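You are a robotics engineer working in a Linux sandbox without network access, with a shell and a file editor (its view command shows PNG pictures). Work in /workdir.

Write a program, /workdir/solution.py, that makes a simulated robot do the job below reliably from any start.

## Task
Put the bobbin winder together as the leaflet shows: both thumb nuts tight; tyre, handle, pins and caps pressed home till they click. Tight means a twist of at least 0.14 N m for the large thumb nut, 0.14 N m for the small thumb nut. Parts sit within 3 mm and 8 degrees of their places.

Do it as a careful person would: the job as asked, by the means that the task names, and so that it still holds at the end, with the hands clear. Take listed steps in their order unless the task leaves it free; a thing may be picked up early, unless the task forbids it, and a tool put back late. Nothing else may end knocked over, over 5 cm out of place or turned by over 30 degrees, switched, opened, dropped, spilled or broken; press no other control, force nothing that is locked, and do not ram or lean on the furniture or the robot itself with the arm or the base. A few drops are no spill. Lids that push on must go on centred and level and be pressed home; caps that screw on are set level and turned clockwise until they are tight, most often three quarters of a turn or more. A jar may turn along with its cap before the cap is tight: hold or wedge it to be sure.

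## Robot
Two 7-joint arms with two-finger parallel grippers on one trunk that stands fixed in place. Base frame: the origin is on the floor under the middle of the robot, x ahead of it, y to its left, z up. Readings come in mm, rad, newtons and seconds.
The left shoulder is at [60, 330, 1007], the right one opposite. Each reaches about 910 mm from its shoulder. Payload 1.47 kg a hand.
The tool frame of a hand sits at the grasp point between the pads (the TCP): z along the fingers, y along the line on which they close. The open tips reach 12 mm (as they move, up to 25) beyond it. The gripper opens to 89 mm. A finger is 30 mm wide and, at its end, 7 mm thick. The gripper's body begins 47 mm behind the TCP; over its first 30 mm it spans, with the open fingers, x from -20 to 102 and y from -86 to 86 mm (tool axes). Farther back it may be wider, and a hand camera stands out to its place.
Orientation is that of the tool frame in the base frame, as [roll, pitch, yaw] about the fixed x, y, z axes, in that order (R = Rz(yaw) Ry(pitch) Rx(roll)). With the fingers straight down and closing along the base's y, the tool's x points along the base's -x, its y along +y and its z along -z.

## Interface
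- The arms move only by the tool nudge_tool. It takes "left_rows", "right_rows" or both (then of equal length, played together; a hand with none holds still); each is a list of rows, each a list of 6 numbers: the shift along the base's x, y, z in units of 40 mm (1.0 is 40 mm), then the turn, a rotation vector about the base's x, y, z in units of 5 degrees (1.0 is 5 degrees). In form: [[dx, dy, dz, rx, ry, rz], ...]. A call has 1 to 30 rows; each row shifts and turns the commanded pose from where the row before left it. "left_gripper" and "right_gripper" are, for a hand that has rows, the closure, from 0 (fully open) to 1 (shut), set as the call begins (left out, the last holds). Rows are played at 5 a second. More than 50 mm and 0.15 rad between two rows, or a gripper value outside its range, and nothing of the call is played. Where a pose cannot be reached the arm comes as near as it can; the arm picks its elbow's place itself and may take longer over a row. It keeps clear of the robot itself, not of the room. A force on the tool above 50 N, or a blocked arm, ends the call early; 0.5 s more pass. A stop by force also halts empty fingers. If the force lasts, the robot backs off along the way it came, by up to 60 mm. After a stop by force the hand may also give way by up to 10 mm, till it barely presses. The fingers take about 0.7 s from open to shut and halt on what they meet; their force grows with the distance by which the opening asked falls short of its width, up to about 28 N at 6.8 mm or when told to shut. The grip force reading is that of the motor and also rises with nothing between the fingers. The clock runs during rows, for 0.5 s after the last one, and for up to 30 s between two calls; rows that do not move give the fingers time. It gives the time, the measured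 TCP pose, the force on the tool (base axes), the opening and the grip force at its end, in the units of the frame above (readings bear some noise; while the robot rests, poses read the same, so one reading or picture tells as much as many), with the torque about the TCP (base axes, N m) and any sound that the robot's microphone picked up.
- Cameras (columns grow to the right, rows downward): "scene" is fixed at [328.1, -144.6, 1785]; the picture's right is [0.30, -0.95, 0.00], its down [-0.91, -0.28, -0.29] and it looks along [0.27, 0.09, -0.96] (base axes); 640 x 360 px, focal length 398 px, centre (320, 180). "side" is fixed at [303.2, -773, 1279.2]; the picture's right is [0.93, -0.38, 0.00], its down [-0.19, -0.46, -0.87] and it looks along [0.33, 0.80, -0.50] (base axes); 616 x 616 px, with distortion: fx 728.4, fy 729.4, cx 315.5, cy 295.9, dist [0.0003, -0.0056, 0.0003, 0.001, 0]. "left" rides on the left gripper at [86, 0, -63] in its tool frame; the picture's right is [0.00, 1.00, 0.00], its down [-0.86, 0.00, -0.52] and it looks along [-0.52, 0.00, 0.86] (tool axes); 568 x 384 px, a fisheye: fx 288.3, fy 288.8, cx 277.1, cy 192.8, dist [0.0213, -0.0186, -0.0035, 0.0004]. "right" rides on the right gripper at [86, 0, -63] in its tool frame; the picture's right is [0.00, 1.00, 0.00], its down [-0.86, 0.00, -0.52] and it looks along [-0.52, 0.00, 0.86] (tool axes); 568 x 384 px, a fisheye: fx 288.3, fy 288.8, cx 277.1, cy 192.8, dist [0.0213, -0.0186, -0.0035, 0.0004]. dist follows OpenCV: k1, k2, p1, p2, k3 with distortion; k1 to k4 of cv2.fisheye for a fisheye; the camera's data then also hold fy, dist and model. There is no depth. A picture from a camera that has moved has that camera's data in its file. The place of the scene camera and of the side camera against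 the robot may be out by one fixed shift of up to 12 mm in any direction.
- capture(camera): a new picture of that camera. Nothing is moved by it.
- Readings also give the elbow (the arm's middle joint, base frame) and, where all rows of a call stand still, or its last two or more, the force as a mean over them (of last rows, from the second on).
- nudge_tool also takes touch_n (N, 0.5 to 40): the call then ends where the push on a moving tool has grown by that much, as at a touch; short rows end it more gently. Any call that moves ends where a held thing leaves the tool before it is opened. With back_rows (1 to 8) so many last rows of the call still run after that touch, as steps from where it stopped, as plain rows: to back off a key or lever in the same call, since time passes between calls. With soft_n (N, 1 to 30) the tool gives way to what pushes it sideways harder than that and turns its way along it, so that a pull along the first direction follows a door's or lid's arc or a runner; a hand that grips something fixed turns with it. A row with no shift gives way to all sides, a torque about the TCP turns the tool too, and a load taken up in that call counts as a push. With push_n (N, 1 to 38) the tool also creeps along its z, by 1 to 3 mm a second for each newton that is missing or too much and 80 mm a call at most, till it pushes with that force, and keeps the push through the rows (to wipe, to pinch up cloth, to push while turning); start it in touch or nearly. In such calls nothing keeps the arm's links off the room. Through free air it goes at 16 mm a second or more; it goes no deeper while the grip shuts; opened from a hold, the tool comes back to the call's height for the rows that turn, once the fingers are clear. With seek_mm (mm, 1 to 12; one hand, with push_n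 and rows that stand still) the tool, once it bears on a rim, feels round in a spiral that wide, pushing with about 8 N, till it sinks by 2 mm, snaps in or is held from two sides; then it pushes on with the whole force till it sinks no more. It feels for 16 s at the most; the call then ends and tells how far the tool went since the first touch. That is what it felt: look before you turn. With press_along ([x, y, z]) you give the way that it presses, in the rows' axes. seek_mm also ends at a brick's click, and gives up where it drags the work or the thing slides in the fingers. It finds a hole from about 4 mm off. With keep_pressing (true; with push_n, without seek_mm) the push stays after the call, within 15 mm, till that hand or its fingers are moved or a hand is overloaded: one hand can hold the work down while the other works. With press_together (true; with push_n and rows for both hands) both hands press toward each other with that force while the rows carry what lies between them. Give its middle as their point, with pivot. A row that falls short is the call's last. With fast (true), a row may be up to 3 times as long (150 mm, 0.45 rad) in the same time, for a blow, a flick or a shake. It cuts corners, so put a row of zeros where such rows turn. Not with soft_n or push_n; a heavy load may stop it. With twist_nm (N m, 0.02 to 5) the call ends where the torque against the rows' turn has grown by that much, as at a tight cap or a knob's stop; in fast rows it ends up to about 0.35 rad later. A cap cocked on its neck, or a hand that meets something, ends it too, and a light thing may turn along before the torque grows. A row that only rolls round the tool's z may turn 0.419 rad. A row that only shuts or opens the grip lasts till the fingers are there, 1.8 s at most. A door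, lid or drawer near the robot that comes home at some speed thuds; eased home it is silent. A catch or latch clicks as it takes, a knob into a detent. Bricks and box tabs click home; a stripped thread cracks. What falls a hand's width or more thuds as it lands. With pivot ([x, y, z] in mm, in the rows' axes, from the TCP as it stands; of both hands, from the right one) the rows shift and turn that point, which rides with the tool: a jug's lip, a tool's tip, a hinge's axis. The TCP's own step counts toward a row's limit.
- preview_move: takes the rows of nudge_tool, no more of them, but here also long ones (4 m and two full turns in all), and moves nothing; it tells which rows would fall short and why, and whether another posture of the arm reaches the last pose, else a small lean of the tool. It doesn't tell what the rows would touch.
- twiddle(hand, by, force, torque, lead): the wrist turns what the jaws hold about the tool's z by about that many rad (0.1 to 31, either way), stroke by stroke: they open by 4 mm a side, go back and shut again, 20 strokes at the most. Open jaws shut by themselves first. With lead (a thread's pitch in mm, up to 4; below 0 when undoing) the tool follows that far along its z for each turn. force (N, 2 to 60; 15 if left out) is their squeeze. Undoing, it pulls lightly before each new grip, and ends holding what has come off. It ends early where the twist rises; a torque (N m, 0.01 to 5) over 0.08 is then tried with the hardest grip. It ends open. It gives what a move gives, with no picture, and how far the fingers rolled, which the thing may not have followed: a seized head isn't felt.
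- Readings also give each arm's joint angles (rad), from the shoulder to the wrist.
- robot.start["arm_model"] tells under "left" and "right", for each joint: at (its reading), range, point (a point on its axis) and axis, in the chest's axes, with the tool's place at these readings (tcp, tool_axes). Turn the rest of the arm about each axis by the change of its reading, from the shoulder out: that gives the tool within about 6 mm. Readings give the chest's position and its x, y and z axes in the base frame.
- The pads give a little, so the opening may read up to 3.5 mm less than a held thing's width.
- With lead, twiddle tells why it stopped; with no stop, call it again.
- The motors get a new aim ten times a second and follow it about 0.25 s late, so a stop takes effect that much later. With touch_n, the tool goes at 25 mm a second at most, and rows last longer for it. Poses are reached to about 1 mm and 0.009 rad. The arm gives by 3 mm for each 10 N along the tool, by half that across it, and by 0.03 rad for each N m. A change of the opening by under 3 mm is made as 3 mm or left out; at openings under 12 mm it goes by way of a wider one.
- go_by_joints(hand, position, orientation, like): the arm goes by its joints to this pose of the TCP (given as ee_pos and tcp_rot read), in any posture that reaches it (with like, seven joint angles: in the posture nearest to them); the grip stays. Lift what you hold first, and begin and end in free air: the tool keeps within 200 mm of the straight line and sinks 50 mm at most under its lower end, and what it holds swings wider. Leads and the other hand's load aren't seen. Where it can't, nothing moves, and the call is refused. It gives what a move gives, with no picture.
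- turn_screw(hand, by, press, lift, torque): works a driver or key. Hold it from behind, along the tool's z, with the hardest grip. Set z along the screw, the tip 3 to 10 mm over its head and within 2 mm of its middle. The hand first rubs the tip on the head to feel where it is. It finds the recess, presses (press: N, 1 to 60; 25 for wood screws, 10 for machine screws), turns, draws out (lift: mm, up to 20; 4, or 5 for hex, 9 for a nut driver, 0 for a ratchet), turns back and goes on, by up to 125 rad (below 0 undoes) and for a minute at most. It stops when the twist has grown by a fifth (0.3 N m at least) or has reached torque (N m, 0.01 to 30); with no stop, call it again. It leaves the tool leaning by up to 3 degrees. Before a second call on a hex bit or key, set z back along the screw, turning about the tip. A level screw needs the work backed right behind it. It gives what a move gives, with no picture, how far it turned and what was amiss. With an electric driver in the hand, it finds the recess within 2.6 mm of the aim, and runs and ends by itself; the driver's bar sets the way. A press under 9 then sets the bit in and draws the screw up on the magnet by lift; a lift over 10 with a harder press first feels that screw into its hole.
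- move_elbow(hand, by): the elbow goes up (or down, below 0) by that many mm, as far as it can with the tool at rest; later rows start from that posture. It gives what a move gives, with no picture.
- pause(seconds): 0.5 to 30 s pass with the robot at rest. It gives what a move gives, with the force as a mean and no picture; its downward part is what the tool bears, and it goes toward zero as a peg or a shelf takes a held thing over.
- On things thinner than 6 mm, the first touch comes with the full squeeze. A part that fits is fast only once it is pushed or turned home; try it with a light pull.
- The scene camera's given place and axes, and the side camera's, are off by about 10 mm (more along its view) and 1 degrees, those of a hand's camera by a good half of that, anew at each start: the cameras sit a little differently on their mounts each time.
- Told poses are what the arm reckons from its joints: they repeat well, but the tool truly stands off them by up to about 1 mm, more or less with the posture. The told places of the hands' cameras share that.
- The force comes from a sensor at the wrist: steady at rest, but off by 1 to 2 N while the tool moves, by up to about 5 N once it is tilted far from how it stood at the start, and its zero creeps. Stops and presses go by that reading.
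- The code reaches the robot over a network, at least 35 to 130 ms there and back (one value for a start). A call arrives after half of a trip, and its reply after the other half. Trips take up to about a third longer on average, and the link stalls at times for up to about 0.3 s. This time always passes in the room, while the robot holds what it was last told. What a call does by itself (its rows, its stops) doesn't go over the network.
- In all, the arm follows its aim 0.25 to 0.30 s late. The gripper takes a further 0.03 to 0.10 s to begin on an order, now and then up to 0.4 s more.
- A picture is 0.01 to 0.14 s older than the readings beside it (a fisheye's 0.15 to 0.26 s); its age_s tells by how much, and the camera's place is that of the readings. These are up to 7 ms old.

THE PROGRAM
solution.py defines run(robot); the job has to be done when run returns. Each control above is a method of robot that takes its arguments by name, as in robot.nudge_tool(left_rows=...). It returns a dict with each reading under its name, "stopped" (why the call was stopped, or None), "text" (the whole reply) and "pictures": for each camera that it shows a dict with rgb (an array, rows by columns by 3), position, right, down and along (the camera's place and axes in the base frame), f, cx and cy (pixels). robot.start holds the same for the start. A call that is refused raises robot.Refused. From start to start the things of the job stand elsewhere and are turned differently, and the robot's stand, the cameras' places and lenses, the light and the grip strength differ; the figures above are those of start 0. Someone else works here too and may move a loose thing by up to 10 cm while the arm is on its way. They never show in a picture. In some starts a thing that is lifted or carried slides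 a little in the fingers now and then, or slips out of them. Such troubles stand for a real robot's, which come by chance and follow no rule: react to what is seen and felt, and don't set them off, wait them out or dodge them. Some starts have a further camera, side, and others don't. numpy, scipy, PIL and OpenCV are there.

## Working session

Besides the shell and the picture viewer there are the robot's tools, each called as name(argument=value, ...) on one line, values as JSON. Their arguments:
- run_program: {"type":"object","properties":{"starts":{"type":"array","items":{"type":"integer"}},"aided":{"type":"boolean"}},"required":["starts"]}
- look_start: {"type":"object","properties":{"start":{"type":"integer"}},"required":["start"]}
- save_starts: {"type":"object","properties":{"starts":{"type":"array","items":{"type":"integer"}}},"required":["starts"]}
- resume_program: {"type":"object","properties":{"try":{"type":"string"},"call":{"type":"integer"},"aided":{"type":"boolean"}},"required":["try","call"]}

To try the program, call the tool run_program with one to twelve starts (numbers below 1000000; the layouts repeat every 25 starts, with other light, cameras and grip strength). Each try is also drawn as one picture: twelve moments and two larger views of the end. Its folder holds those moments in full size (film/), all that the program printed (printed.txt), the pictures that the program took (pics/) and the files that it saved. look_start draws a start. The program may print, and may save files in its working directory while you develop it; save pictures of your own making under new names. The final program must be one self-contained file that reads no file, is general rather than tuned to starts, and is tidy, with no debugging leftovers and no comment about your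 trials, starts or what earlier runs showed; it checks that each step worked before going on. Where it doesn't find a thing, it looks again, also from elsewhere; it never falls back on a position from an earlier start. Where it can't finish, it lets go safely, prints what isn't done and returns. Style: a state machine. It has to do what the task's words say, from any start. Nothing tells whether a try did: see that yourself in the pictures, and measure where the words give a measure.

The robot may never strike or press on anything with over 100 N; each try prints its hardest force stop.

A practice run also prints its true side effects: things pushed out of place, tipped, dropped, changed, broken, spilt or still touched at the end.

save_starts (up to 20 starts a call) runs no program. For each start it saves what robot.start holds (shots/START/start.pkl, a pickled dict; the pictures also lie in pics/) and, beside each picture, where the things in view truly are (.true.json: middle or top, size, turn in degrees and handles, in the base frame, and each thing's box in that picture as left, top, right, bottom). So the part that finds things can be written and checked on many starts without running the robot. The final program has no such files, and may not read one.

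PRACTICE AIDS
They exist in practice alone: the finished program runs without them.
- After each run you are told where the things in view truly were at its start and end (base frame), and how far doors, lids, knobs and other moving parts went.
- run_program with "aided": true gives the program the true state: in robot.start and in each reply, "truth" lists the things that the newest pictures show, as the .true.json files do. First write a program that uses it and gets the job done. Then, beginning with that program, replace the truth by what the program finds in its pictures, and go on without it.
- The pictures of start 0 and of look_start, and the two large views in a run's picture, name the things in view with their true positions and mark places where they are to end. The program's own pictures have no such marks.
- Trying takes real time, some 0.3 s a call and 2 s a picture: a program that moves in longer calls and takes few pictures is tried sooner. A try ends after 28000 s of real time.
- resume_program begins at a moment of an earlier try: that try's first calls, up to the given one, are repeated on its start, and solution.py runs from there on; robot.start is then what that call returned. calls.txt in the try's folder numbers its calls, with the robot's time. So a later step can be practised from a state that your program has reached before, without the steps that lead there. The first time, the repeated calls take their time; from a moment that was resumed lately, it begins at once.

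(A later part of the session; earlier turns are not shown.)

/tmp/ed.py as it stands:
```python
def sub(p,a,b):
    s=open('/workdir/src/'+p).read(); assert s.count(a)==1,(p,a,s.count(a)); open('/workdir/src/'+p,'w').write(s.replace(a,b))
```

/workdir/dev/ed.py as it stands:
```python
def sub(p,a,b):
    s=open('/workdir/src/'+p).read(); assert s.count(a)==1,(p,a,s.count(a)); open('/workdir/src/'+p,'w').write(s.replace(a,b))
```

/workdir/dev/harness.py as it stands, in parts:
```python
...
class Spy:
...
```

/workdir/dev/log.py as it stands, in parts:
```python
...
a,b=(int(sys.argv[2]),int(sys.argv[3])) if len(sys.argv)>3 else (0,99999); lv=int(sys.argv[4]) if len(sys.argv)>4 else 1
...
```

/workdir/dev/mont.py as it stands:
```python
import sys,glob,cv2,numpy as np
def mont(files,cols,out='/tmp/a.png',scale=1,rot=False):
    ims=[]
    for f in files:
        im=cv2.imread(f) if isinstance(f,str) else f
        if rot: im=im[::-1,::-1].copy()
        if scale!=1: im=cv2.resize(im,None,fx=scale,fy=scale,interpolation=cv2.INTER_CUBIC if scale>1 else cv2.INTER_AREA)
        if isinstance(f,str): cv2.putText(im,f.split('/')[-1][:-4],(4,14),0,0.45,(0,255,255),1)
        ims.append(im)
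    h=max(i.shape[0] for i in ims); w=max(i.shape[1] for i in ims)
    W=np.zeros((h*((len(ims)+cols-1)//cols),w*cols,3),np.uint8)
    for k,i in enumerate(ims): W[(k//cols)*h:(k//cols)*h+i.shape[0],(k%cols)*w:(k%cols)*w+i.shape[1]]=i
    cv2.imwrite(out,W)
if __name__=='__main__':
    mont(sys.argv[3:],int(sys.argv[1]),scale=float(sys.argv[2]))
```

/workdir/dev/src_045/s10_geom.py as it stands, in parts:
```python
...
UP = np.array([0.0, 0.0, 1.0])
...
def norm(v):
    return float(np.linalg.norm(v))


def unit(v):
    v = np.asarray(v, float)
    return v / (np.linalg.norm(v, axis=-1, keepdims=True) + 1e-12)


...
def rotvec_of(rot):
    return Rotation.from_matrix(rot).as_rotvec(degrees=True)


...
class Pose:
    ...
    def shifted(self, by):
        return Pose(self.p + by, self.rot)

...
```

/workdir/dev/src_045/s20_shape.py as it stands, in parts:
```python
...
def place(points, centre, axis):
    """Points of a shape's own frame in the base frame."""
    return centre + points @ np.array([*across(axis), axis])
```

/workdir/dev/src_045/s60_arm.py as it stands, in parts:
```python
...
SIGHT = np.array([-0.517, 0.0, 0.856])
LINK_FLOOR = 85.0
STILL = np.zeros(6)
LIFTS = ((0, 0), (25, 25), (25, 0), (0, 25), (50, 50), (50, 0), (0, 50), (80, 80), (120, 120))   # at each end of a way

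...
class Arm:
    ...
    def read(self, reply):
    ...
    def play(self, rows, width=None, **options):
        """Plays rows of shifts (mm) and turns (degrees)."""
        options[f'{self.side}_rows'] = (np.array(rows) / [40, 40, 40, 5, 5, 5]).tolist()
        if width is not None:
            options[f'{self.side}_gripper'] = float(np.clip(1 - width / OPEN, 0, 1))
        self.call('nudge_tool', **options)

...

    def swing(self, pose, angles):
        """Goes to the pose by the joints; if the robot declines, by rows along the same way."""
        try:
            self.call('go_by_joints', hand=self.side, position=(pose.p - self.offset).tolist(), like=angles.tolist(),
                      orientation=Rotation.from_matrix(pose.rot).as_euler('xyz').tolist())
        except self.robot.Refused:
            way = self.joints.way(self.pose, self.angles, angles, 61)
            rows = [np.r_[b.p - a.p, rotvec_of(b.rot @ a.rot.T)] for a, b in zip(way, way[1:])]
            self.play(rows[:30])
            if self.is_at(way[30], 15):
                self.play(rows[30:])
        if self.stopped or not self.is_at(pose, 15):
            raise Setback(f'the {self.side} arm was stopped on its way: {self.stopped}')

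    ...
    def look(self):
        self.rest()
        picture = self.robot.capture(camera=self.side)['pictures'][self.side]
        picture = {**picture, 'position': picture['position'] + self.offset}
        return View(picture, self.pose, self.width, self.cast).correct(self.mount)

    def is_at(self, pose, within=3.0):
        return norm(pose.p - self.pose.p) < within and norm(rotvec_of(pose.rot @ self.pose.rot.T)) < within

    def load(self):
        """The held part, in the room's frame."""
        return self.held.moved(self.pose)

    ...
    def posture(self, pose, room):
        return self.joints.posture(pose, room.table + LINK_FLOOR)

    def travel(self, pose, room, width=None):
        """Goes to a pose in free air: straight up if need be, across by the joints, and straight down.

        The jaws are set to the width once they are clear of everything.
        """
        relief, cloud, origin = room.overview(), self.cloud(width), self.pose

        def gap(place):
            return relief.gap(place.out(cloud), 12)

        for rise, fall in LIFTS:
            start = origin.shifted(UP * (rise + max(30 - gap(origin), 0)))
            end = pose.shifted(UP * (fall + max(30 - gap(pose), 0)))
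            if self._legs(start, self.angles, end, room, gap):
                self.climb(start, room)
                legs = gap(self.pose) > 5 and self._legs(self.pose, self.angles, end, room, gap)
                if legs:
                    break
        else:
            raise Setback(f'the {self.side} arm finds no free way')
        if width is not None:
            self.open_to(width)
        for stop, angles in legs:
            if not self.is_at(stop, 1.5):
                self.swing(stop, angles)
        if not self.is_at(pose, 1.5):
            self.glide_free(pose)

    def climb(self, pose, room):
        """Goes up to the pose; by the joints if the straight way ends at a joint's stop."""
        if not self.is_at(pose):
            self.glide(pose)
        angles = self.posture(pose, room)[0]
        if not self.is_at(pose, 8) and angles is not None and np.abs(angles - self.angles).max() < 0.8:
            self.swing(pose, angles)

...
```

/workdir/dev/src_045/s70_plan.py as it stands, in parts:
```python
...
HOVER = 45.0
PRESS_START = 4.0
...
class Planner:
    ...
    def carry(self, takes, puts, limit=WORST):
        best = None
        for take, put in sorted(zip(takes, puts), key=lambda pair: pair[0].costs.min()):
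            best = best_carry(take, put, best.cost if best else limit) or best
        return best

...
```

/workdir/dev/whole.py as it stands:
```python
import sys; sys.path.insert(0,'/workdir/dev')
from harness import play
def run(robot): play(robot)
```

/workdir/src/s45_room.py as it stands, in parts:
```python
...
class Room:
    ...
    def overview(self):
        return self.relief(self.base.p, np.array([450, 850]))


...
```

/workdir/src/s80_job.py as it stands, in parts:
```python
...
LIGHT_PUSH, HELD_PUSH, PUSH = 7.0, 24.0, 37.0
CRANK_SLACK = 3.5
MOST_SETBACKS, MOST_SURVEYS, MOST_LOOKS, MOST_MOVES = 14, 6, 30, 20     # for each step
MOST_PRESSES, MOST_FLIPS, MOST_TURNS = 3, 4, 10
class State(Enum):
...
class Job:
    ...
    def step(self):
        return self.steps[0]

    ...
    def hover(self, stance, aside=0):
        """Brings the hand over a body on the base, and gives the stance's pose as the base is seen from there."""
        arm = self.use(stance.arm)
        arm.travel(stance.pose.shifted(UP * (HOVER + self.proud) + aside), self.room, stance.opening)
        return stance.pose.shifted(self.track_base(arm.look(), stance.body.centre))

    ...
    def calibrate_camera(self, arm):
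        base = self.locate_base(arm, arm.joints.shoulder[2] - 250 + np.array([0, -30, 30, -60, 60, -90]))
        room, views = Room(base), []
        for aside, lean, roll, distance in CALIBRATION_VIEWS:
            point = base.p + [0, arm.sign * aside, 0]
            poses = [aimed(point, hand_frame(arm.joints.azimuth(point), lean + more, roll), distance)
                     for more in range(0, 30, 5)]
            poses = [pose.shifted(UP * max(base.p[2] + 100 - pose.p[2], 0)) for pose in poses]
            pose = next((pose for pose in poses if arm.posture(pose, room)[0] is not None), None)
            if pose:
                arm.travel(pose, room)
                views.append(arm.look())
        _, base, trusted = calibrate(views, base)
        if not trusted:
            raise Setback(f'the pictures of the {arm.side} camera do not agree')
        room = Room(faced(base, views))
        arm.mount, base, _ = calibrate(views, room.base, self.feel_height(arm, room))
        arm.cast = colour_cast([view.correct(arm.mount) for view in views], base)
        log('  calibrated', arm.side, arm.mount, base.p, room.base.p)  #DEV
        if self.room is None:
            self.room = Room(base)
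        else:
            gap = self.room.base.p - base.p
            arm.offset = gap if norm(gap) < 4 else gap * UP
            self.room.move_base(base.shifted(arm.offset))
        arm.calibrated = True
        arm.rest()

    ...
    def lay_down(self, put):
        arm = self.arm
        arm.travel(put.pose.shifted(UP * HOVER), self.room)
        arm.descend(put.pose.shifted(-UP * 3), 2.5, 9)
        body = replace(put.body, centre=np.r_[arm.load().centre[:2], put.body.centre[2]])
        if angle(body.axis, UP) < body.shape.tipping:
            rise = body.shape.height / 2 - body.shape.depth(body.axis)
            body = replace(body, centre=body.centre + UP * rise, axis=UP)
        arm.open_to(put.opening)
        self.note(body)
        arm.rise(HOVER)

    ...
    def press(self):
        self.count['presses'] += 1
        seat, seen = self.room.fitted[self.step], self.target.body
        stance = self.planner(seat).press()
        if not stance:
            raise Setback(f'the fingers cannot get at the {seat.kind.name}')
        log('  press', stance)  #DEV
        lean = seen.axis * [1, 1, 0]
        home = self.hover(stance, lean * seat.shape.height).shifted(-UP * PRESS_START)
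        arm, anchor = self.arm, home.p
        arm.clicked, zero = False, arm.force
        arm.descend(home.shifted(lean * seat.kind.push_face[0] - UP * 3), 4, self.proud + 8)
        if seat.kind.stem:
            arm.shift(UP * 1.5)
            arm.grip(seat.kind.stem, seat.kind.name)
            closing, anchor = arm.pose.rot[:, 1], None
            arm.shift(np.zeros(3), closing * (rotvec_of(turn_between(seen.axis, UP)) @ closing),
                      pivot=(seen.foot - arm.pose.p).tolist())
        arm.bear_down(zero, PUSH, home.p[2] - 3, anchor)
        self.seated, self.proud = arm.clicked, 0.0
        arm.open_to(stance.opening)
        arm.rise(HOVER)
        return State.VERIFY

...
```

```bash
cd /workdir && cp dev/whole.py solution.py && cat > /tmp/e.py <<'E'
import sys; sys.path.insert(0,'/workdir/dev')
from ed import sub
sub('s60_arm.py','''            way = self.joints.way(self.pose, self.angles, angles, 61)
            rows = [np.r_[b.p - a.p, rotvec_of(b.rot @ a.rot.T)] for a, b in zip(way, way[1:])]
            self.play(rows[:30])
            if self.is_at(way[30], 15):
                self.play(rows[30:])
''','''            self.follow(self.joints.way(self.pose, self.angles, angles, 61))
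''')
sub('s60_arm.py','''    def swing(self, pose, angles):''','''    def follow(self, way):
        """Goes through these poses, a row for each, as far as the arm gets."""
        rows = [np.r_[b.p - a.p, rotvec_of(b.rot @ a.rot.T)] for a, b in zip(way, way[1:])]
        for first in range(0, len(rows), 30):
            if self.is_at(way[first], 10):
                self.play(rows[first:first + 30])

    def swing(self, pose, angles):''')
sub('s60_arm.py','''            if not self.is_at(stop, 1.5):
                self.swing(stop, angles)
''','''            if not self.is_at(stop, 2) or np.abs(angles - self.angles).max() > 0.25:
                self.swing(stop, angles)
''')
sub('s60_arm.py','''    def climb(self, pose, room):''','''    def carry(self, pose, room):
        """Travels with a part: low, straight and at an easy pace, so that it would not fall far or off the table."""
        goal = self.posture(pose, room)[0]
        if goal is not None:
            ends = self.load().centre, pose.out(self.held.centre)
            way = self.joints.way(self.pose, self.angles, goal, 21)
            turning = 20 * max(norm(rotvec_of(b.rot @ a.rot.T)) for a, b in zip(way, way[1:]))
            count = 3 + int(max(norm(ends[1] - ends[0]) / 18, turning / 7.5))
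            way = [Pose(centre - place.rot @ self.held.centre, place.rot) for centre, place
                   in zip(np.linspace(*ends, count), self.joints.way(self.pose, self.angles, goal, count))]
            relief, cloud = room.overview(), self.cloud()
            needs = np.array([max(CLEARANCE - relief.gap(place.out(cloud), 12), 0) for place in way])
            ramps = 20 * np.maximum(np.abs(np.arange(count) - np.arange(count)[:, None]) - 1, 0)
            way = [place.shifted(UP * lift) for place, lift in zip(way, (needs - ramps).max(1))]
            self.climb(way[0], room)
            self.follow(way)
            log('   carried', count, 'lift %.0f' % needs.max(), 'off %.1f' % norm(self.pose.p - way[-1].p), 'dq', self.angles - goal, self.stopped)  #DEV
        self.travel(pose, room)

    def climb(self, pose, room):''')
s=open('/workdir/src/s60_arm.py').read().replace('max(30 - gap','max(CLEARANCE - gap').replace("LINK_FLOOR = 85.0\n","LINK_FLOOR = 85.0\nCLEARANCE = 30.0\n")
open('/workdir/src/s60_arm.py','w').write(s)
sub('s80_job.py','arm.travel(put.pose.shifted(UP * HOVER), self.room)','arm.carry(put.pose.shifted(UP * HOVER), self.room)')
sub('s80_job.py','''        else:
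            arm.travel(pose, room)
        view = arm.look()
        self.track''','''        else:
            arm.carry(pose, room)
        view = arm.look()
        self.track''')
E
python /tmp/e.py; grep -n "tip_reach" -A8 src/s30_view.py | head -40; python dev/log.py 46:21 0 9999 1 | grep -A28 "PRESS.*bobbin cap" | cut -c1-200 | head -120
```

```text
10:def tip_reach(width):
11-    """How far the finger tips reach beyond the TCP at this opening (the fingers swing on 55 mm links)."""
12-    return float(np.sqrt(55.0 ** 2 - (35.465 - (OPEN - width) / 2) ** 2) - 30.0)
13-
14-
15-def box_corners(x, y, z):
16-    return np.array(list(itertools.product(x, y, z)), float)
17-
18-
--
80:        tip, inner = tip_reach(self.width), self.width / 2
81-        for side in (1, -1):
82-            yield box_corners((-17, 17), side * (inner + np.array([-0.5, 8.5])), (tip - 42, tip + 0.5))
83-            yield box_corners((-14, 14), side * (inner + np.array([0, 14])), (tip - 42, tip - 5))
84-            yield box_corners((-19, 19), side * (inner + np.array([-1, 22])), (tip - 65, tip - 37))
85-            yield box_corners((-19, 19), side * (inner + np.array([-3, 45])), (tip - 75, tip - 48))
86-
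87-    def shows(self, points):
88-        uv = self.project(points)
PRESS #1250 bobbin cap t=1834
 press [l l15 to-3 y0 top o0 c0.2]
 base 83 [737.24 90.01 755.81] 0.08
 #1256 tcp [9.2 -2.5 87.7] F [0.5 -0.2 0.8] w 0.0 t4 TOUCH
 #1258 tcp [9.2 -2.3 87.6] F [0.3 -0.8 6.] w 0.0
 #1259 tcp [8.9 -2.4 87.4] F [1. -0.6 9.7] w 0.0
 #1260 tcp [8.7 -2.6 87.3] F [0.8 0.1 13.4] w 0.0
 #1261 tcp [9. -3.1 87.3] F [0.6 0.4 17.1] w 0.0
 #1262 tcp [9.5 -2.7 86.8] F [1.7 -0.7 20.2] w 0.0
 #1263 tcp [8.9 -3.1 86.4] F [3.7 -0.9 22.9] w 0.0
 #1264 tcp [9.8 -3.1 86.3] F [2.7 -0.5 23.] w 0.0
 #1265 tcp [10. -3. 86.2] F [1.8 -0.6 23.6] w 0.0
 #1266 tcp [9.3 -2.7 85.8] F [2.8 0. 26.9] w 0.0
 #1267 tcp [9.3 -2.9 85.8] F [3.2 -0.4 26.5] w 0.0
 #1268 tcp [9.6 -3. 85.8] F [1.7 -0.1 27.2] w 0.0
 #1269 tcp [9.4 -2.5 85.8] F [3.2 -0.7 30.9] w 0.0
 #1270 tcp [9.6 -2.8 85.8] F [1.3 0.2 31.1] w 0.0
 #1271 tcp [9.8 -2.8 86.1] F [0. -0.6 1.7] w 0.0 the arm was blocked
VERIFY #1272 bobbin cap t=1862
 base 61 [737.09 89.97 755.81] 0.11
 on post [(1.3, 0, 0.66, 0.72), (1.3, 0, 0.66, 0.72)]
PRESS #1281 bobbin cap t=1871
 press [l l15 to-3 y0 top o0 c0.2]
 base 83 [737.4 89.85 755.81] 0.1
 #1288 tcp [9. -2.9 86.4] F [0.5 -0.8 6.9] w 0.0
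 #1289 tcp [9. -2.9 86.4] F [0.7 -0.2 10.7] w 0.0
 #1290 tcp [8.5 -3. 86.3] F [2. -0.6 14.] w 0.0
 #1291 tcp [8.9 -3.4 86.1] F [1.3 -0.2 18.5] w 0.0
 #1292 tcp [9. -3. 86.1] F [1.3 -0.3 21.9] w 0.0
 #1293 tcp [9. -2.9 86.] F [2.5 -0.9 24.8] w 0.0
 #1294 tcp [8.8 -3. 85.9] F [1.5 -0.8 29.3] w 0.0
 #1295 tcp [9.6 -3.3 86.5] F [-0.2 -0.3 2.7] w 0.0 the arm was blocked
VERIFY #1296 bobbin cap t=1892
 base 63 [737.4 89.74 755.81] 0.12
 on post [(1.3, 0, 0.61, 0.72), (1.3, 0, 0.61, 0.72)]
PRESS #1305 bobbin cap t=1901
 press [l l15 to-3 y0 top o0 c0.2]
 base 82 [737.22 89.96 755.81] 0.09
 #1312 tcp [9.3 -2.4 85.6] F [0.9 -0.6 7.2] w 0.0
 #1313 tcp [9. -2.4 85.7] F [1.3 -0.5 9.4] w 0.0
 #1314 tcp [9.1 -2.7 85.5] F [1.4 -0.1 13.2] w 0.0
 #1315 tcp [8.9 -3.1 85.3] F [0.9 0.1 17.] w 0.0
 #1316 tcp [8.5 -3. 85.3] F [2.3 -0.2 20.2] w 0.0 heard: snap
 #1317 tcp [9.4 -2.9 86.5] F [-0.4 0.2 4.9] w 0.0
VERIFY #1318 bobbin cap t=1920
 base 63 [737.34 89.92 755.81] 0.11
 on post [(1.3, 0, 0.66, 0.72), (1.3, 0, 0.66, 0.72)]
Fitted: bobbin cap
INSPECT #1327 spool cap t=1929
 seen spool cap [678.5 358.9 753.1] moved [-0. -0. 0.2] tilt 0 hd 117 m 0.82 c 0.69 spool_cap:62
PLAN #1339 spool cap t=1942
PICK #1339 spool cap t=1942
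 carry 1.6 grip 1.1 [l l10 to5 y0 top o34 c0.5] [l l10 to-3 y0 top o34 c0.1]
 hover [0.5 -0.03 0.] 0.76 55
FIT #1348 spool cap t=1955
 base 65 [737.05 90.18 755.81] 0.12
 held [-0.41 -0.07 -0.17] 0.5 m 0.53 slid [-1.28 0.16 -1.23] 0.0 m 0.54
 #1357 foot [30.3 91.3 70.7] F [0.2 -0.5 0.8] w 25.9 t4 TOUCH
 #1359 foot [30.1 91.4 70.6] F [1.4 -0.6 6.2] w 25.9
 #1360 foot [30.3 91. 70.5] F [-0.6 -0.4 10.5] w 25.9
 #1361 foot [30.2 91. 70.5] F [1. -0.1 14.1] w 25.9
 #1362 foot [30.3 91.2 70.4] F [-0.9 -0.4 18.4] w 25.9
 #1363 foot [30.3 91.4 70.3] F [0. -0.3 21.5] w 25.9
 #1364 foot [29.6 91.6 68.5] F [1.1 -0.2 22.7] w 25.9
```

```bash
cd /workdir && cat > dev/t33.py <<'E'
import sys,glob,re,numpy as np
part=sys.argv[1]
for f in sorted(glob.glob('/workdir/runs/0[2-9][0-9]_start*/out.txt')):
    if len(sys.argv)>2 and int(f.split('/')[-2][:3]) not in map(int,sys.argv[2:]): continue
    L=open(f).read().split('\n')
    for i,l in enumerate(L):
        m=re.match(r'(PRESS|FIT) #(\d+) '+part,l)
        if not m: continue
        j=i+1
        while j<len(L) and not re.match(r'[A-Z_]+ #',L[j]): j+=1
        B=L[i+1:j]; st=[x.strip() for x in B if x.startswith('  press')]
        P=[]
        for x in B:
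            k=re.search(r'(tcp|foot) \[(.*?)\] F \[(.*?)\]',x)
            if k: P.append((np.array(k.group(2).split(),float),np.array(k.group(3).split(),float),'S' if 'snap' in x else 'B' if 'blocked' in x else ''))
        P=[p for p in P if p[1][2]>4.5 or p[2]]
        if not P: continue
        if m.group(1)=='FIT': print(f.split('/')[-2].replace('_start',':'),'FIT',' '.join('%.1f@%.0f%s'%(p[0][2],p[1][2],p[2]) for p in P[-5:]))
        else: print('     ',st[0][6:20],P[0][0][:2],P[max(len(P)-3,0)][0][:2],' '.join('%.1f@%.0f%s'%(p[0][2],p[1][2],p[2]) for p in P))
E
python dev/t33.py "bobbin cap" | cut -c1-230
```

```text
023:4 FIT 45.5@7 45.4@10 45.4@13
      [r l20 to-3 y0 [5.1 3.2] [5.6 3.3] 88.1@7 87.9@12 87.8@15 87.6@18 86.5@21S
024:1 FIT 45.2@17 45.1@21 44.2@24 43.3@24 42.2@24
      [r l20 to5 y0  [5. 4.] [6.3 4.3] 88.5@6 88.2@10 88.0@14 88.0@17 87.5@21 87.2@23 86.5@26S 87.1@5
024:2 FIT 45.1@5 45.0@8 44.1@10S
024:3 FIT 45.2@7 45.1@11 45.0@14 44.3@18S
026:10 FIT 43.4@10 43.4@13 43.3@18 43.2@21 41.6@24S
026:11 FIT 45.2@12 45.1@15 45.1@18 45.0@22 43.8@22S
026:4 FIT 45.4@10 45.3@14 45.3@17 45.2@21 44.0@23S
026:5 FIT 45.2@6 45.2@9 45.1@13 45.0@17 43.9@19S
026:6 FIT 45.3@11 45.3@14 45.2@18 45.1@21 44.0@23S
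026:7 FIT 45.4@6 45.2@10 45.1@13 45.1@17 44.1@19S
026:8 FIT 48.9@14 48.2@17 46.0@19 43.8@21 40.7@22
      [l l10 to-5 y0 [11.1 -5.2] [11.1 -5.2] 90.4@5 85.5@5S
029:25 FIT 44.8@16 44.8@19 44.7@22 43.8@24S 43.8@6
029:26 FIT 45.1@7 45.1@10 44.1@12S
029:27 FIT 45.0@6 44.9@10 44.8@14 43.8@16S
029:28 FIT 45.3@15 45.2@18 45.2@21 42.1@22 42.0@24
      [l l15 to-3 y0 [ 8.9 -2.3] [ 8.6 -2.7] 87.6@6 87.4@9 87.3@13 87.2@17 87.1@20 86.7@24 86.1@27S
029:29 FIT 45.2@10 45.2@13 45.2@17 45.0@20 43.7@23S
029:30 FIT 45.0@7 45.0@10 44.9@14 44.8@18 43.9@20S
029:31 FIT 45.1@7 45.0@10 45.1@14 44.1@17S
029:32 FIT 44.6@20 44.6@24 43.2@24 42.0@24 39.7@24
      [r l20 to-3 y0 [4.9 2.6] [5.4 2.8] 88.4@6 88.3@10 88.1@14 87.9@17 87.8@21 87.7@24 86.6@27S
029:33 FIT 45.1@6 45.0@10 44.9@14 44.0@16S
029:34 FIT 45.1@7 45.0@10 44.0@13S
029:35 FIT 45.3@8 45.2@12 44.2@15S
029:36 FIT 45.4@10 45.3@14 45.3@17 44.3@19S 44.4@5
036:28 FIT 45.4@10 45.4@13 45.2@17 45.1@21 45.0@24
      [l l15 to-3 y0 [ 8.5 -2.6] [ 9.3 -3.3] 87.7@6 87.5@10 87.5@13 87.2@17 87.2@21 86.4@23 86.2@23 85.7@27 85.7@32 86.0@2B
      [l l15 to-3 y0 [ 8.4 -3.3] [ 9.  -3.5] 86.3@6 86.2@10 86.1@14 86.2@17 85.4@21S
038:50 FIT 45.4@18 45.2@22 44.4@23 44.1@25 44.4@5
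      [l l15 to-3 y0 [ 8.4 -2.7] [ 8.9 -3.1] 87.6@7 87.5@10 87.3@14 87.1@18 87.0@22 86.6@25 85.8@28 85.8@32 86.1@3B
      [l l15 to-3 y0 [ 9.1 -2.8] [ 8.9 -3.2] 85.7@8 85.6@10 85.4@14 85.2@18 85.1@22 85.1@26S 86.4@5
038:51 FIT 45.3@6 45.2@10 45.1@13 44.4@16S
038:52 FIT 41.7@7 41.6@10
      [r l20 to-3 y0 [5.8 3.2] [5.7 3.3] 88.4@7 88.2@11 88.1@14 86.7@17S
038:53 FIT 45.7@21 44.2@23 43.4@23 41.7@23 41.3@24
      [l l15 to-3 y0 [ 9.2 -3. ] [ 9.5 -3. ] 87.6@6 87.4@10 87.3@13 87.2@17 86.9@20 86.5@23 86.5@23 86.5@23 86.0@27S
038:54 FIT 45.2@7 45.1@11 45.0@14 45.0@17 43.9@20S
038:55 FIT 45.4@5 45.2@9 44.2@12S
038:56 FIT 48.6@6 48.5@9 48.4@13 48.1@16 41.6@14
      [r l20 to-3 y0 [6.4 3.1] [6.1 3. ] 88.2@6 88.0@9 87.5@13 86.8@16S
038:57 FIT 48.0@6 48.0@10 47.9@13 47.6@16 41.0@13
      [r l20 to-3 y0 [8.1 4.5] [8.1 4.5] 91.9@7 91.8@9 87.4@11S
038:59 FIT 45.4@12 45.2@15 45.2@19 45.1@22 43.8@24S
038:60 FIT 45.0@10 45.0@14 44.9@17 44.8@21 43.5@23S
038:61 FIT 45.5@6 45.5@9 45.1@12 45.0@16 44.0@18S
046:12 FIT 44.9@6 44.9@9 44.8@12 44.1@14S
046:18 FIT 48.2@10 48.2@13 48.0@16 44.7@13 40.0@17
      [r l20 to-3 y0 [6.6 3.2] [8.  3.3] 88.2@7 88.1@10 87.9@13 87.8@17 87.7@20 87.4@23 86.9@22 86.9@22 86.6@26 86.6@26 86.7@25 86.3@29 86.3@29 86.3@29 86.5@2B
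      [r l20 to-3 y0 [6.4 2.9] [6.2 2.9] 86.8@7 86.3@10 86.2@12 86.0@16 86.0@19 85.8@22 85.9@27S 86.7@5
046:21 FIT 45.3@14 45.3@18 44.6@21 43.9@23 43.2@23
      [l l15 to-3 y0 [ 9.2 -2.3] [ 9.4 -2.5] 87.6@6 87.4@10 87.3@13 87.3@17 86.8@20 86.4@23 86.3@23 86.2@24 85.8@27 85.8@26 85.8@27 85.8@31 85.8@31 86.1@2B
      [l l15 to-3 y0 [ 9.  -2.9] [ 9.  -2.9] 86.4@7 86.4@11 86.3@14 86.1@18 86.1@22 86.0@25 85.9@29 86.5@3B
      [l l15 to-3 y0 [ 9.3 -2.4] [ 8.9 -3.1] 85.6@7 85.7@9 85.5@13 85.3@17 85.3@20S 86.5@5
```

```bash
cd /workdir && ls shots | head -3; head -c 700 shots/1/pics/*scene.true.json; cat > solution.py <<'E'
import sys; sys.path.insert(0,'/workdir/dev')
from harness import *
import harness
def run(robot):
    do=Spy.do
    def do2(s,name,a):
        r=do(s,name,a)
        if name=='nudge_tool' and abs(r['left_wrist_force'][2])>1.5 or name=='pause':
            t=r.get('truth')
            print('      T',[x for x in t if any(k in str(x) for k in ('bobbin cap','spindle','brass bobbin'))] if t else None)
        return r
    Spy.do=do2
    play(robot,frm=(46,21),call=1250,until=lambda job,state: job.step.kind is not BOBBIN_CAP)
E
```

```text
0
1
10
{"time_s": 0.0, "things": [{"name": "brass spacer", "centre": [760.0, -270.0, 753.0], "size": [20.0, 19.0, 10.0], "yaw": 30.0, "tilt": 0, "foot_top_z": [748.0, 758.0], "box": [351, 123, 358, 131]}, {"name": "brass spacer", "centre": [775.0, -224.0, 753.0], "size": [20.0, 19.0, 10.0], "yaw": 119.0, "tilt": 0, "foot_top_z": [748.0, 758.0], "box": [335, 129, 343, 137]}, {"name": "bobbin spindle", "centre": [589.0, 28.0, 761.0], "size": [26.0, 25.0, 43.0], "yaw": 120.0, "tilt": 0, "foot_top_z": [740.0, 783.0], "box": [311, 234, 321, 245]}, {"name": "brass bobbin", "centre": [624.0, -390.0, 754.0], "size": [20.0, 19.0, 12.0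], "yaw": -103.0, "tilt": 0, "foot_top_z": [748.0, 760.0], "box": [415, 12
```

resume_program(try="046_start21", call=1250, aided=true)

```text
start 21: the program ran to its end; ended at 1935 s after 82 calls; force stops 0; side effects: none; picture: runs/048_start21/film.png
truly, at the start (base frame, mm): brass spacer middle [648.0, -29.0, 745.0], turned 114.0 degrees; brass spacer middle [623.0, -108.0, 753.0], turned -75.0 degrees; bobbin spindle middle [565.0, -10.0, 761.0], turned -18.0 degrees; brass bobbin middle [807.0, -332.0, 746.0], turned -83.0 degrees; drive wheel middle [864.0, -201.0, 757.0], turned 140.0 degrees; tension disc middle [615.0, 265.0, 758.0], turned -83.0 degrees; tension disc middle [607.0, 325.0, 758.0], turned -83.0 degrees; tension spring middle [632.0, 16.0, 746.0], turned -143.0 degrees; felt pad middle [687.0, 290.0, 758.0], turned -83.0 degrees; cotton spool middle [772.0, 371.0, 769.0], turned -83.0 degrees; rubber tyre middle [721.0, -116.0, 752.0], turned 83.0 degrees; bobbin cap middle [672.0, -160.0, 755.0], turned -90.0 degrees; large thumb nut middle [630.0, -348.0, 747.0], turned 161.0 degrees; crank handle middle [523.0, 115.0, 748.0], turned 68.0 degrees; small thumb nut middle [607.0, 104.0, 746.0], turned -168.0 degrees; spool pin middle [707.0, 239.0, 751.0], turned -44.0 degrees
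truly, at the end (base frame, mm): brass spacer middle [737.0, 90.0, 761.0], turned 116.0 degrees; brass spacer middle [737.0, 30.0, 761.0], turned -59.0 degrees; bobbin spindle middle [737.0, 91.0, 787.0], turned -12.0 degrees; brass bobbin middle [736.0, 91.0, 793.0], turned -52.0 degrees; drive wheel middle [737.0, 31.0, 779.0], turned -92.0 degrees; tension disc middle [705.0, 148.0, 768.0], turned -127.0 degrees; tension disc middle [705.0, 148.0, 773.0], turned -97.0 degrees; tension spring middle [705.0, 149.0, 782.0], turned -127.0 degrees; felt pad middle [767.0, 182.0, 780.0], turned -98.0 degrees; cotton spool middle [767.0, 182.0, 804.0], turned -97.0 degrees; rubber tyre middle [737.0, 91.0, 773.0], turned 118.0 degrees; bobbin cap middle [737.0, 91.0, 808.0], turned -76.0 degrees; large thumb nut middle [737.0, 30.0, 798.0], turned -161.0 degrees; crank handle middle [736.0, -2.0, 796.0], turned 178.0 degrees; small thumb nut middle [705.0, 148.0, 794.0], turned -97.0 degrees; spool pin middle [767.0, 182.0, 795.0], turned 98.0 degrees
```

```bash
cd /workdir && python - <<'E'
import re,ast
for l in open('runs/048_start21/out.txt'):
    if l.startswith('      T'):
        t=ast.literal_eval(l[8:]) or []
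        s=' | '.join('%s %s t%s %s'%(x['name'][-4:],x.get('foot_top_z'),x.get('tilt'),x.get('centre')[:2]) for x in t)
        if s!=globals().get('last'): print('      T',s)
        last=s
    else: print(re.sub(r'\s+',' ',l)[:130])
E
```

```text
PRESS #1250 bobbin cap t=0 cpu=0 
 press [l l15 to-3 y0 top o0 c0.2] 
      T ndle [766.0, 809.0] t0 [737.0, 91.0] | bbin [787.0, 799.0] t0 [737.0, 91.0] |  cap [801.0, 816.0] t0 [737.0, 91.0]
 base 82 [737.1 90.19 755.81] 0.07 
 #1255 tcp [ 8.3 -2. 92.9] F [-0.1 -0.4 0.1] w 0.0 {'touch_n': 6} 
 #1256 tcp [ 9.5 -3.4 87.7] F [ 0.2 -0.3 1. ] w 0.0 {'touch_n': 4} stopped in row 11 (left hand): TOUCH 
 #1258 tcp [ 9.2 -3.2 87.4] F [ 0.8 -0.6 6.5] w 0.0 
 #1259 tcp [ 8.9 -3.2 87.5] F [ 0.7 -0.5 9.9] w 0.0 
 #1260 tcp [ 8.6 -3.1 87.4] F [ 1.3 -1.1 13.1] w 0.0 
 #1261 tcp [ 8.8 -3.1 87.3] F [ 1.3 -0.9 17. ] w 0.0 
      T ndle [766.0, 809.0] t0 [737.0, 91.0] | bbin [787.0, 799.0] t0 [737.0, 91.0] |  cap [801.0, 816.0] t1 [737.0, 91.0]
 #1262 tcp [ 8.8 -2.9 87.1] F [ 1.7 -1.3 20.5] w 0.0 
      T ndle [766.0, 809.0] t0 [737.0, 91.0] | bbin [787.0, 799.0] t0 [737.0, 91.0] |  cap [799.0, 817.0] t6 [737.0, 91.0]
 #1263 tcp [ 9.7 -3.7 86.2] F [ 3.8 -2.2 22.8] w 0.0 
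 #1264 tcp [ 9.9 -3.5 86.2] F [ 2.7 -1.7 23.1] w 0.0 
 #1265 tcp [ 9.6 -3.7 86.3] F [ 4. -2.2 22.6] w 0.0 
      T ndle [766.0, 809.0] t0 [737.0, 91.0] | bbin [787.0, 799.0] t0 [737.0, 91.0] |  cap [799.0, 816.0] t6 [737.0, 91.0]
 #1266 tcp [ 9.7 -3.3 85.8] F [ 2.3 -2. 26.8] w 0.0 
 #1267 tcp [ 9.5 -3.6 85.8] F [ 3.6 -1.7 26.8] w 0.0 
 #1268 tcp [ 9.9 -3.4 85.7] F [ 3.3 -2.3 26.5] w 0.0 
      T ndle [766.0, 809.0] t0 [737.0, 91.0] | bbin [787.0, 799.0] t0 [737.0, 91.0] |  cap [799.0, 816.0] t5 [737.0, 91.0]
 #1269 tcp [ 9.4 -3.3 85.8] F [ 3.9 -2.3 29.3] w 0.0 
      T ndle [766.0, 809.0] t0 [737.0, 91.0] | bbin [787.0, 799.0] t0 [737.0, 91.0] |  cap [799.0, 816.0] t6 [737.0, 91.0]
 #1270 tcp [ 9.7 -3.4 85.7] F [ 2.6 -2.2 30.7] w 0.0 
 #1271 tcp [ 9.9 -3.5 85.7] F [ 2.3 -2. 30.8] w 0.0 
      T ndle [766.0, 809.0] t0 [737.0, 91.0] | bbin [787.0, 799.0] t0 [737.0, 91.0] |  cap [798.0, 816.0] t8 [737.0, 91.0]
 #1272 tcp [10.2 -3.6 85.9] F [ 0. -0.5 1.8] w 0.0 stopped in row 2 (left hand): the arm was blocked 
VERIFY #1273 bobbin cap t=1862 cpu=1 
      T ndle [766.0, 809.0] t0 [737.0, 91.0] | bbin [787.0, 799.0] t0 [737.0, 91.0] |  cap [800.0, 815.0] t0 [737.0, 91.0]
 base 63 [737.26 89.96 755.81] 0.12 
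 on post [(1.3, 0, 0.65, 0.71), (1.4, 2, 0.65, 0.71)] 
PRESS #1282 bobbin cap t=1871 cpu=2 
 press [l l15 to-3 y0 top o0 c0.2] 
 base 83 [737.3 89.84 755.81] 0.09 
 #1287 tcp [ 9.1 -3.3 91.4] F [ 0.2 -0.2 -0.1] w 0.0 {'touch_n': 6} 
 #1288 tcp [ 8.5 -3.1 86.6] F [ 0.2 -0.3 0.7] w 0.0 {'touch_n': 4} stopped in row 9 (left hand): TOUCH 
      T ndle [766.0, 809.0] t0 [737.0, 91.0] | bbin [787.0, 799.0] t0 [737.0, 91.0] |  cap [799.0, 816.0] t6 [737.0, 91.0]
      T ndle [766.0, 809.0] t0 [737.0, 91.0] | bbin [787.0, 799.0] t0 [737.0, 91.0] |  cap [800.0, 815.0] t2 [737.0, 91.0]
 #1290 tcp [ 8.2 -2.9 86.5] F [ 0.4 -0.4 5.9] w 0.0 
      T ndle [766.0, 809.0] t0 [737.0, 91.0] | bbin [787.0, 799.0] t0 [737.0, 91.0] |  cap [799.0, 816.0] t6 [737.0, 91.0]
 #1291 tcp [ 8.8 -3.3 86.3] F [-0.3 -0.2 9.9] w 0.0 
      T ndle [766.0, 809.0] t0 [737.0, 91.0] | bbin [787.0, 799.0] t0 [737.0, 91.0] |  cap [799.0, 816.0] t5 [737.0, 91.0]
 #1292 tcp [ 8.5 -3.1 86.2] F [ 1.1 -1.1 13.4] w 0.0 
      T ndle [766.0, 809.0] t0 [737.0, 91.0] | bbin [787.0, 799.0] t0 [737.0, 91.0] |  cap [799.0, 816.0] t4 [737.0, 91.0]
 #1293 tcp [ 8.5 -2.8 86.1] F [ 1. -1. 17.3] w 0.0 
      T ndle [766.0, 809.0] t0 [737.0, 91.0] | bbin [787.0, 799.0] t0 [737.0, 91.0] |  cap [799.0, 816.0] t6 [737.0, 91.0]
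 #1294 tcp [ 8.6 -3. 86. ] F [ 1.3 -0.9 20.7] w 0.0 
 #1295 tcp [ 8.6 -3.2 85.9] F [ 0.9 -1.1 24.6] w 0.0 
 #1296 tcp [ 8.7 -3.3 85.8] F [ 0.7 -0.9 28.6] w 0.0 
 #1297 tcp [ 8.8 -3.1 85.8] F [ 0.2 -1. 32.5] w 0.0 
      T ndle [766.0, 809.0] t1 [737.0, 91.0] | bbin [787.0, 799.0] t1 [737.0, 91.0] |  cap [799.0, 816.0] t7 [738.0, 91.0]
 #1298 tcp [ 9.8 -3.3 86.4] F [-0.4 -0.3 2.6] w 0.0 stopped in row 2 (left hand): the arm was blocked 
VERIFY #1299 bobbin cap t=1895 cpu=2 
      T ndle [766.0, 809.0] t0 [737.0, 91.0] | bbin [787.0, 799.0] t0 [737.0, 91.0] |  cap [800.0, 815.0] t0 [737.0, 91.0]
 base 63 [737.22 89.73 755.81] 0.11 
 on post [(1.2, 0, 0.66, 0.72), (1.2, 0, 0.66, 0.72)] 
PRESS #1308 bobbin cap t=1904 cpu=3 
 press [l l15 to-3 y0 top o0 c0.2] 
 base 84 [737.26 89.91 755.81] 0.08 
 #1313 tcp [ 8.8 -3.2 92.1] F [ 0.2 -0.2 0. ] w 0.0 {'touch_n': 6} 
 #1314 tcp [ 9.7 -3.3 86.2] F [ 0.3 -0.4 1.4] w 0.0 {'touch_n': 4} stopped in row 10 (left hand): TOUCH 
      T ndle [766.0, 809.0] t0 [737.0, 91.0] | bbin [787.0, 799.0] t0 [737.0, 91.0] |  cap [799.0, 816.0] t5 [737.0, 91.0]
      T ndle [766.0, 809.0] t0 [737.0, 91.0] | bbin [787.0, 799.0] t0 [737.0, 91.0] |  cap [798.0, 815.0] t5 [737.0, 91.0]
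 #1316 tcp [ 8.8 -2.9 85.7] F [ 0.8 -0.5 7.9] w 0.0 
      T ndle [766.0, 809.0] t0 [737.0, 91.0] | bbin [787.0, 799.0] t0 [737.0, 91.0] |  cap [798.0, 816.0] t6 [737.0, 91.0]
 #1317 tcp [ 9.1 -3.2 85.4] F [ 1.1 -0.4 11.5] w 0.0 
      T ndle [766.0, 809.0] t0 [737.0, 91.0] | bbin [787.0, 799.0] t0 [736.0, 91.0] |  cap [798.0, 815.0] t5 [737.0, 91.0]
 #1318 tcp [ 9. -3.3 85.3] F [ 1.9 -1. 15.3] w 0.0 
 #1319 tcp [ 9.1 -3.1 85.2] F [ 1.6 -1.1 18.1] w 0.0 
      T ndle [766.0, 809.0] t0 [737.0, 91.0] | bbin [787.0, 799.0] t1 [736.0, 91.0] |  cap [798.0, 815.0] t6 [737.0, 91.0]
 #1320 tcp [ 9.3 -3.1 85.1] F [ 1.2 -0.8 22.2] w 0.0 
      T ndle [766.0, 809.0] t0 [737.0, 91.0] | bbin [787.0, 799.0] t0 [736.0, 91.0] |  cap [798.0, 815.0] t5 [737.0, 91.0]
 #1321 tcp [ 9.1 -2.9 85.1] F [ 2.7 -1. 25.4] w 0.0 heard: snap 
      T ndle [766.0, 809.0] t0 [737.0, 91.0] | bbin [787.0, 799.0] t0 [737.0, 91.0] |  cap [800.0, 815.0] t0 [737.0, 91.0]
VERIFY #1323 bobbin cap t=1926 cpu=4 
      T ndle [766.0, 809.0] t0 [737.0, 91.0] | bbin [787.0, 799.0] t0 [736.0, 91.0] |  cap [800.0, 815.0] t0 [737.0, 91.0]
 base 63 [737.24 89.8 755.81] 0.12 
 on post [(1.3, 0, 0.66, 0.72), (1.3, 0, 0.66, 0.72)] 
Fitted: bobbin cap 
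INSPECT #1332 spool cap t=1934 cpu=5 
END t=1934 cpu=5 
```

```bash
cd /workdir && cat > /tmp/e.py <<'E'
import sys; sys.path.insert(0,'/workdir/dev')
from ed import sub
sub('s80_job.py','''        self.count['presses'] += 1
        seat, seen = self.room.fitted[self.step], self.target.body
''','''        seat, seen = self.room.fitted[self.step], self.target.body
        outward = PRESS_AIMS[self.count['presses'] % len(PRESS_AIMS)]
        self.count['presses'] += 1
''')
sub('s80_job.py','''        home = self.hover(stance, lean * seat.shape.height).shifted(-UP * PRESS_START)
''','''        home = self.hover(stance, lean * seat.shape.height)
        home = home.shifted(outward * unit(home.rot[:, 2] * [1, 1, 0]) - UP * PRESS_START)
''')
sub('s80_job.py','''CRANK_SLACK = 3.5
''','''PRESS_AIMS = (-2.0, -3.5, -0.5)         # outward; a push that is off the middle cocks a cap, and then it does not catch
CRANK_SLACK = 3.5
''')
E
python /tmp/e.py
cat > dev/press_exp.py <<'E'
import sys; sys.path.insert(0,'/workdir/dev')
from harness import *
import harness, s80_job
def go(robot,frm,call,aims,name='bobbin cap'):
    do=Spy.do; s80_job.PRESS_AIMS=aims
    def do2(s,n,a):
        r=do(s,n,a)
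        if n=='nudge_tool' and max(abs(r['left_wrist_force'][2]),abs(r['right_wrist_force'][2]))>4.5:
            t=[x for x in r.get('truth') or [] if name in x['name']]
            print('T',t and t[0]['tilt'],end='')
        return r
    Spy.do=do2
    play(robot,frm=frm,call=call,until=lambda job,state: state is State.VERIFY)
    sys.stdout=sys.__stdout__
    for l in open('out.txt'):
        if l.startswith('T') or 'snap' in l or 'blocked' in l or 'press' in l: print(re.sub(r'\s+',' ',re.sub(r'#\d+ tcp| w [\d.]+','',l))[:90])
E
cat > solution.py <<'E'
import sys; sys.path.insert(0,'/workdir/dev')
from press_exp import go
def run(robot): go(robot,(46,21),1250,(-2.0,))
E
```

```text
(no output)
```

resume_program(try="046_start21", call=1250, aided=true)

```text
start 21: the program ran to its end; ended at 1855 s after 15 calls; force stops 0; side effects: none; picture: runs/049_start21/film.png
truly, at the start (base frame, mm): brass spacer middle [648.0, -29.0, 745.0], turned 114.0 degrees; brass spacer middle [623.0, -108.0, 753.0], turned -75.0 degrees; bobbin spindle middle [565.0, -10.0, 761.0], turned -18.0 degrees; brass bobbin middle [807.0, -332.0, 746.0], turned -83.0 degrees; drive wheel middle [864.0, -201.0, 757.0], turned 140.0 degrees; tension disc middle [615.0, 265.0, 758.0], turned -83.0 degrees; tension disc middle [607.0, 325.0, 758.0], turned -83.0 degrees; tension spring middle [632.0, 16.0, 746.0], turned -143.0 degrees; felt pad middle [687.0, 290.0, 758.0], turned -83.0 degrees; cotton spool middle [772.0, 371.0, 769.0], turned -83.0 degrees; rubber tyre middle [721.0, -116.0, 752.0], turned 83.0 degrees; bobbin cap middle [672.0, -160.0, 755.0], turned -90.0 degrees; large thumb nut middle [630.0, -348.0, 747.0], turned 161.0 degrees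; crank handle middle [523.0, 115.0, 748.0], turned 68.0 degrees; small thumb nut middle [607.0, 104.0, 746.0], turned -168.0 degrees; spool pin middle [707.0, 239.0, 751.0], turned -44.0 degrees
truly, at the end (base frame, mm): bobbin spindle middle [737.0, 91.0, 787.0], turned -13.0 degrees; brass bobbin middle [737.0, 91.0, 793.0], turned -52.0 degrees; drive wheel middle [737.0, 31.0, 779.0], turned -92.0 degrees; tension disc middle [705.0, 148.0, 768.0], turned -127.0 degrees; tension disc middle [705.0, 148.0, 773.0], turned -97.0 degrees; tension spring middle [706.0, 149.0, 782.0], turned -127.0 degrees; felt pad middle [767.0, 182.0, 780.0], turned -98.0 degrees; cotton spool middle [767.0, 182.0, 804.0], turned -97.0 degrees; rubber tyre middle [737.0, 91.0, 773.0], turned 117.0 degrees; bobbin cap middle [737.0, 91.0, 808.0], turned -76.0 degrees; large thumb nut middle [737.0, 30.0, 798.0], turned -161.0 degrees; crank handle middle [736.0, -2.0, 796.0], turned 178.0 degrees; small thumb nut middle [705.0, 148.0, 794.0], turned -97.0 degrees; spool pin middle [767.0, 182.0, 795.0], turned 98.0 degrees; spool cap middle [678.0, 359.0, 754.0], turned -83.0 degrees; guide pin middle [777.0, 130.0, 780.0], turned -154.0 degrees
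 press [l l15 to-3 y0 top o0 c0.2] 
T 0 [ 7.4 -2.3 87.5] F [-0.3 0.2 6. ] 
T 0 [ 6.8 -2.2 87.5] F [0.8 0. 9.9] 
T 1 [ 6.7 -2.1 87.3] F [ 0.7 -0.6 13.6] 
T 1 [ 6.9 -2. 87.3] F [ 0.1 0.1 17.3] 
T 1 [ 6.6 -2.2 87.2] F [ 0.2 -0.1 21. ] 
T 3 [ 6.2 -1.8 86.1] F [ 1. 0.2 24. ] heard: snap
```

```bash
cd /workdir && sed -i 's/(-2.0,)/(-4.0,)/' solution.py; python dev/t33.py "spool cap" 26 29 36 38 46 | grep -B1 "^   " | cut -c1-200; echo; python dev/t33.py "crank handle" 26 29 36 38 46 | grep -B1 "^   " | cut -c1-200; echo;  python dev/t33.py "thread guide" 26 29 36 38 46 | grep -B1 "^   " | cut -c1-200
```

```text
026:4 FIT 70.8@11 71.0@15 70.9@18 68.3@19 67.1@22
      [l l20 to-3 y0 [36.3 89.7] [36.  89.1] 111.7@7 111.6@11 111.5@14 111.5@18 110.6@21S
--
026:7 FIT 70.9@14 70.7@16 70.6@21 69.2@22 68.8@26
      [l l20 to-3 y0 [36.5 89.1] [36.3 89.3] 111.5@6 111.7@9 111.5@13 111.2@16 111.0@20 111.0@23 109.7@26S
--
029:28 FIT 71.7@16 71.0@18 70.9@22 70.0@23 69.6@23
      [l l15 to-3 y0 [38.6 89.3] [37.8 89.3] 111.1@6 110.8@10 110.7@13 110.5@17 110.8@20 109.4@24S
--
029:33 FIT 70.7@15 70.6@19 70.2@23 67.7@23 67.3@24
      [l l10 to2 y0  [41.6 88.7] [41.  88.8] 110.1@7 109.9@10 109.7@14 109.5@18 109.4@2S
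--
029:35 FIT 70.9@13 70.8@17 70.7@20 69.5@22 66.6@23
      [l l25 to0 y0  [34.4 90.7] [34.3 90.7] 112.1@6 111.9@10 111.8@14 111.7@16 111.5@20 111.3@23 110.4@26S 111.2@5
--
036:28 FIT 71.3@14 70.6@17 70.6@20 68.2@22 65.5@22
      [l l15 to-3 y0 [38.7 89.4] [38.8 89.6] 111.3@6 111.1@10 110.6@13 110.5@17 109.9@20 109.5@23S
--
038:51 FIT 70.8@14 70.7@18 70.7@21 69.2@23 66.5@23
      [l l20 to-3 y0 [36.6 89.4] [36.1 89.3] 111.9@6 111.7@10 111.5@14 111.4@17 111.3@20 111.2@24 110.7@3S
--
046:21 FIT 70.5@14 70.4@18 70.3@22 68.5@23 67.0@23
      [l l15 to-3 y0 [39.3 89.6] [39.3 89.3] 111.2@6 111.0@10 110.9@13 110.6@17 110.3@20 109.5@23S

026:9 FIT 22.1@6 22.1@10 21.7@14 21.4@16 19.4@18
      [r l20 to-3 y0 [  6.3 -90.7] [  5.8 -90.8] 86.2@7 85.7@10 85.3@14 85.2@16 85.0@20 84.4@23S
--
029:34 FIT 22.2@6 22.0@11 21.8@13 21.5@17 16.2@16
      [r l20 to-3 y0 [  6.8 -90.7] [  6.2 -90.8] 86.2@7 86.0@10 85.8@13 85.5@17 84.6@20S
--
038:50 FIT 22.6@7 22.0@10 21.7@15 19.8@16
      [r l20 to-3 y0 [  5.4 -91.1] [  5.1 -91.1] 86.4@7 85.9@10 85.6@14 84.7@17S
--
046:18 FIT 22.1@6 21.8@11 21.8@14 21.6@18 19.3@19
      [r l10 to-4 y0 [ 10.2 -90.4] [ 10.  -90.7] 84.8@7 84.5@10 84.2@14 84.0@18 83.1@21S

026:5 FIT 4.5@15 4.0@18 1.1@20 -0.8@21 -1.0@20
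      [l l25 to0 y0  [44.2 38.6] [44.5 38.6] 79.6@6 79.6@10 79.6@12 79.5@16 79.4@18 75.6@19S
026:6 FIT 3.9@15 3.9@17 3.2@20 0.3@20 -4.8@19
      [l l25 to-7 y0 [40.1 35.5] [42.2 37.9] 78.4@7 78.0@10 77.9@15 77.7@18 75.5@20S
--
026:8 FIT 4.3@12 4.0@15 2.7@19 2.2@22 1.7@22
      [l l10 to-2 y0 [52.4 41.2] [50.9 36.9] 78.8@5 79.0@8 78.4@12 78.1@17 78.1@20 73.7@1S
--
029:29 FIT 2.8@14 2.6@18 0.3@19 -0.6@22 -0.7@26
      [l l25 to0 y0  [46.9 37.4] [44.6 37.6] 79.5@6 79.3@9 79.3@12 79.2@17 75.5@16S
--
029:32 FIT 3.9@18 2.4@19 2.3@20 2.2@24 2.1@25
      [l l25 to0 y0  [45.5 39.7] [44.4 38.4] 79.4@6 79.4@10 79.4@13 79.2@17 79.3@19 79.3@21 79.2@24 79.2@26 75.2@27S
```

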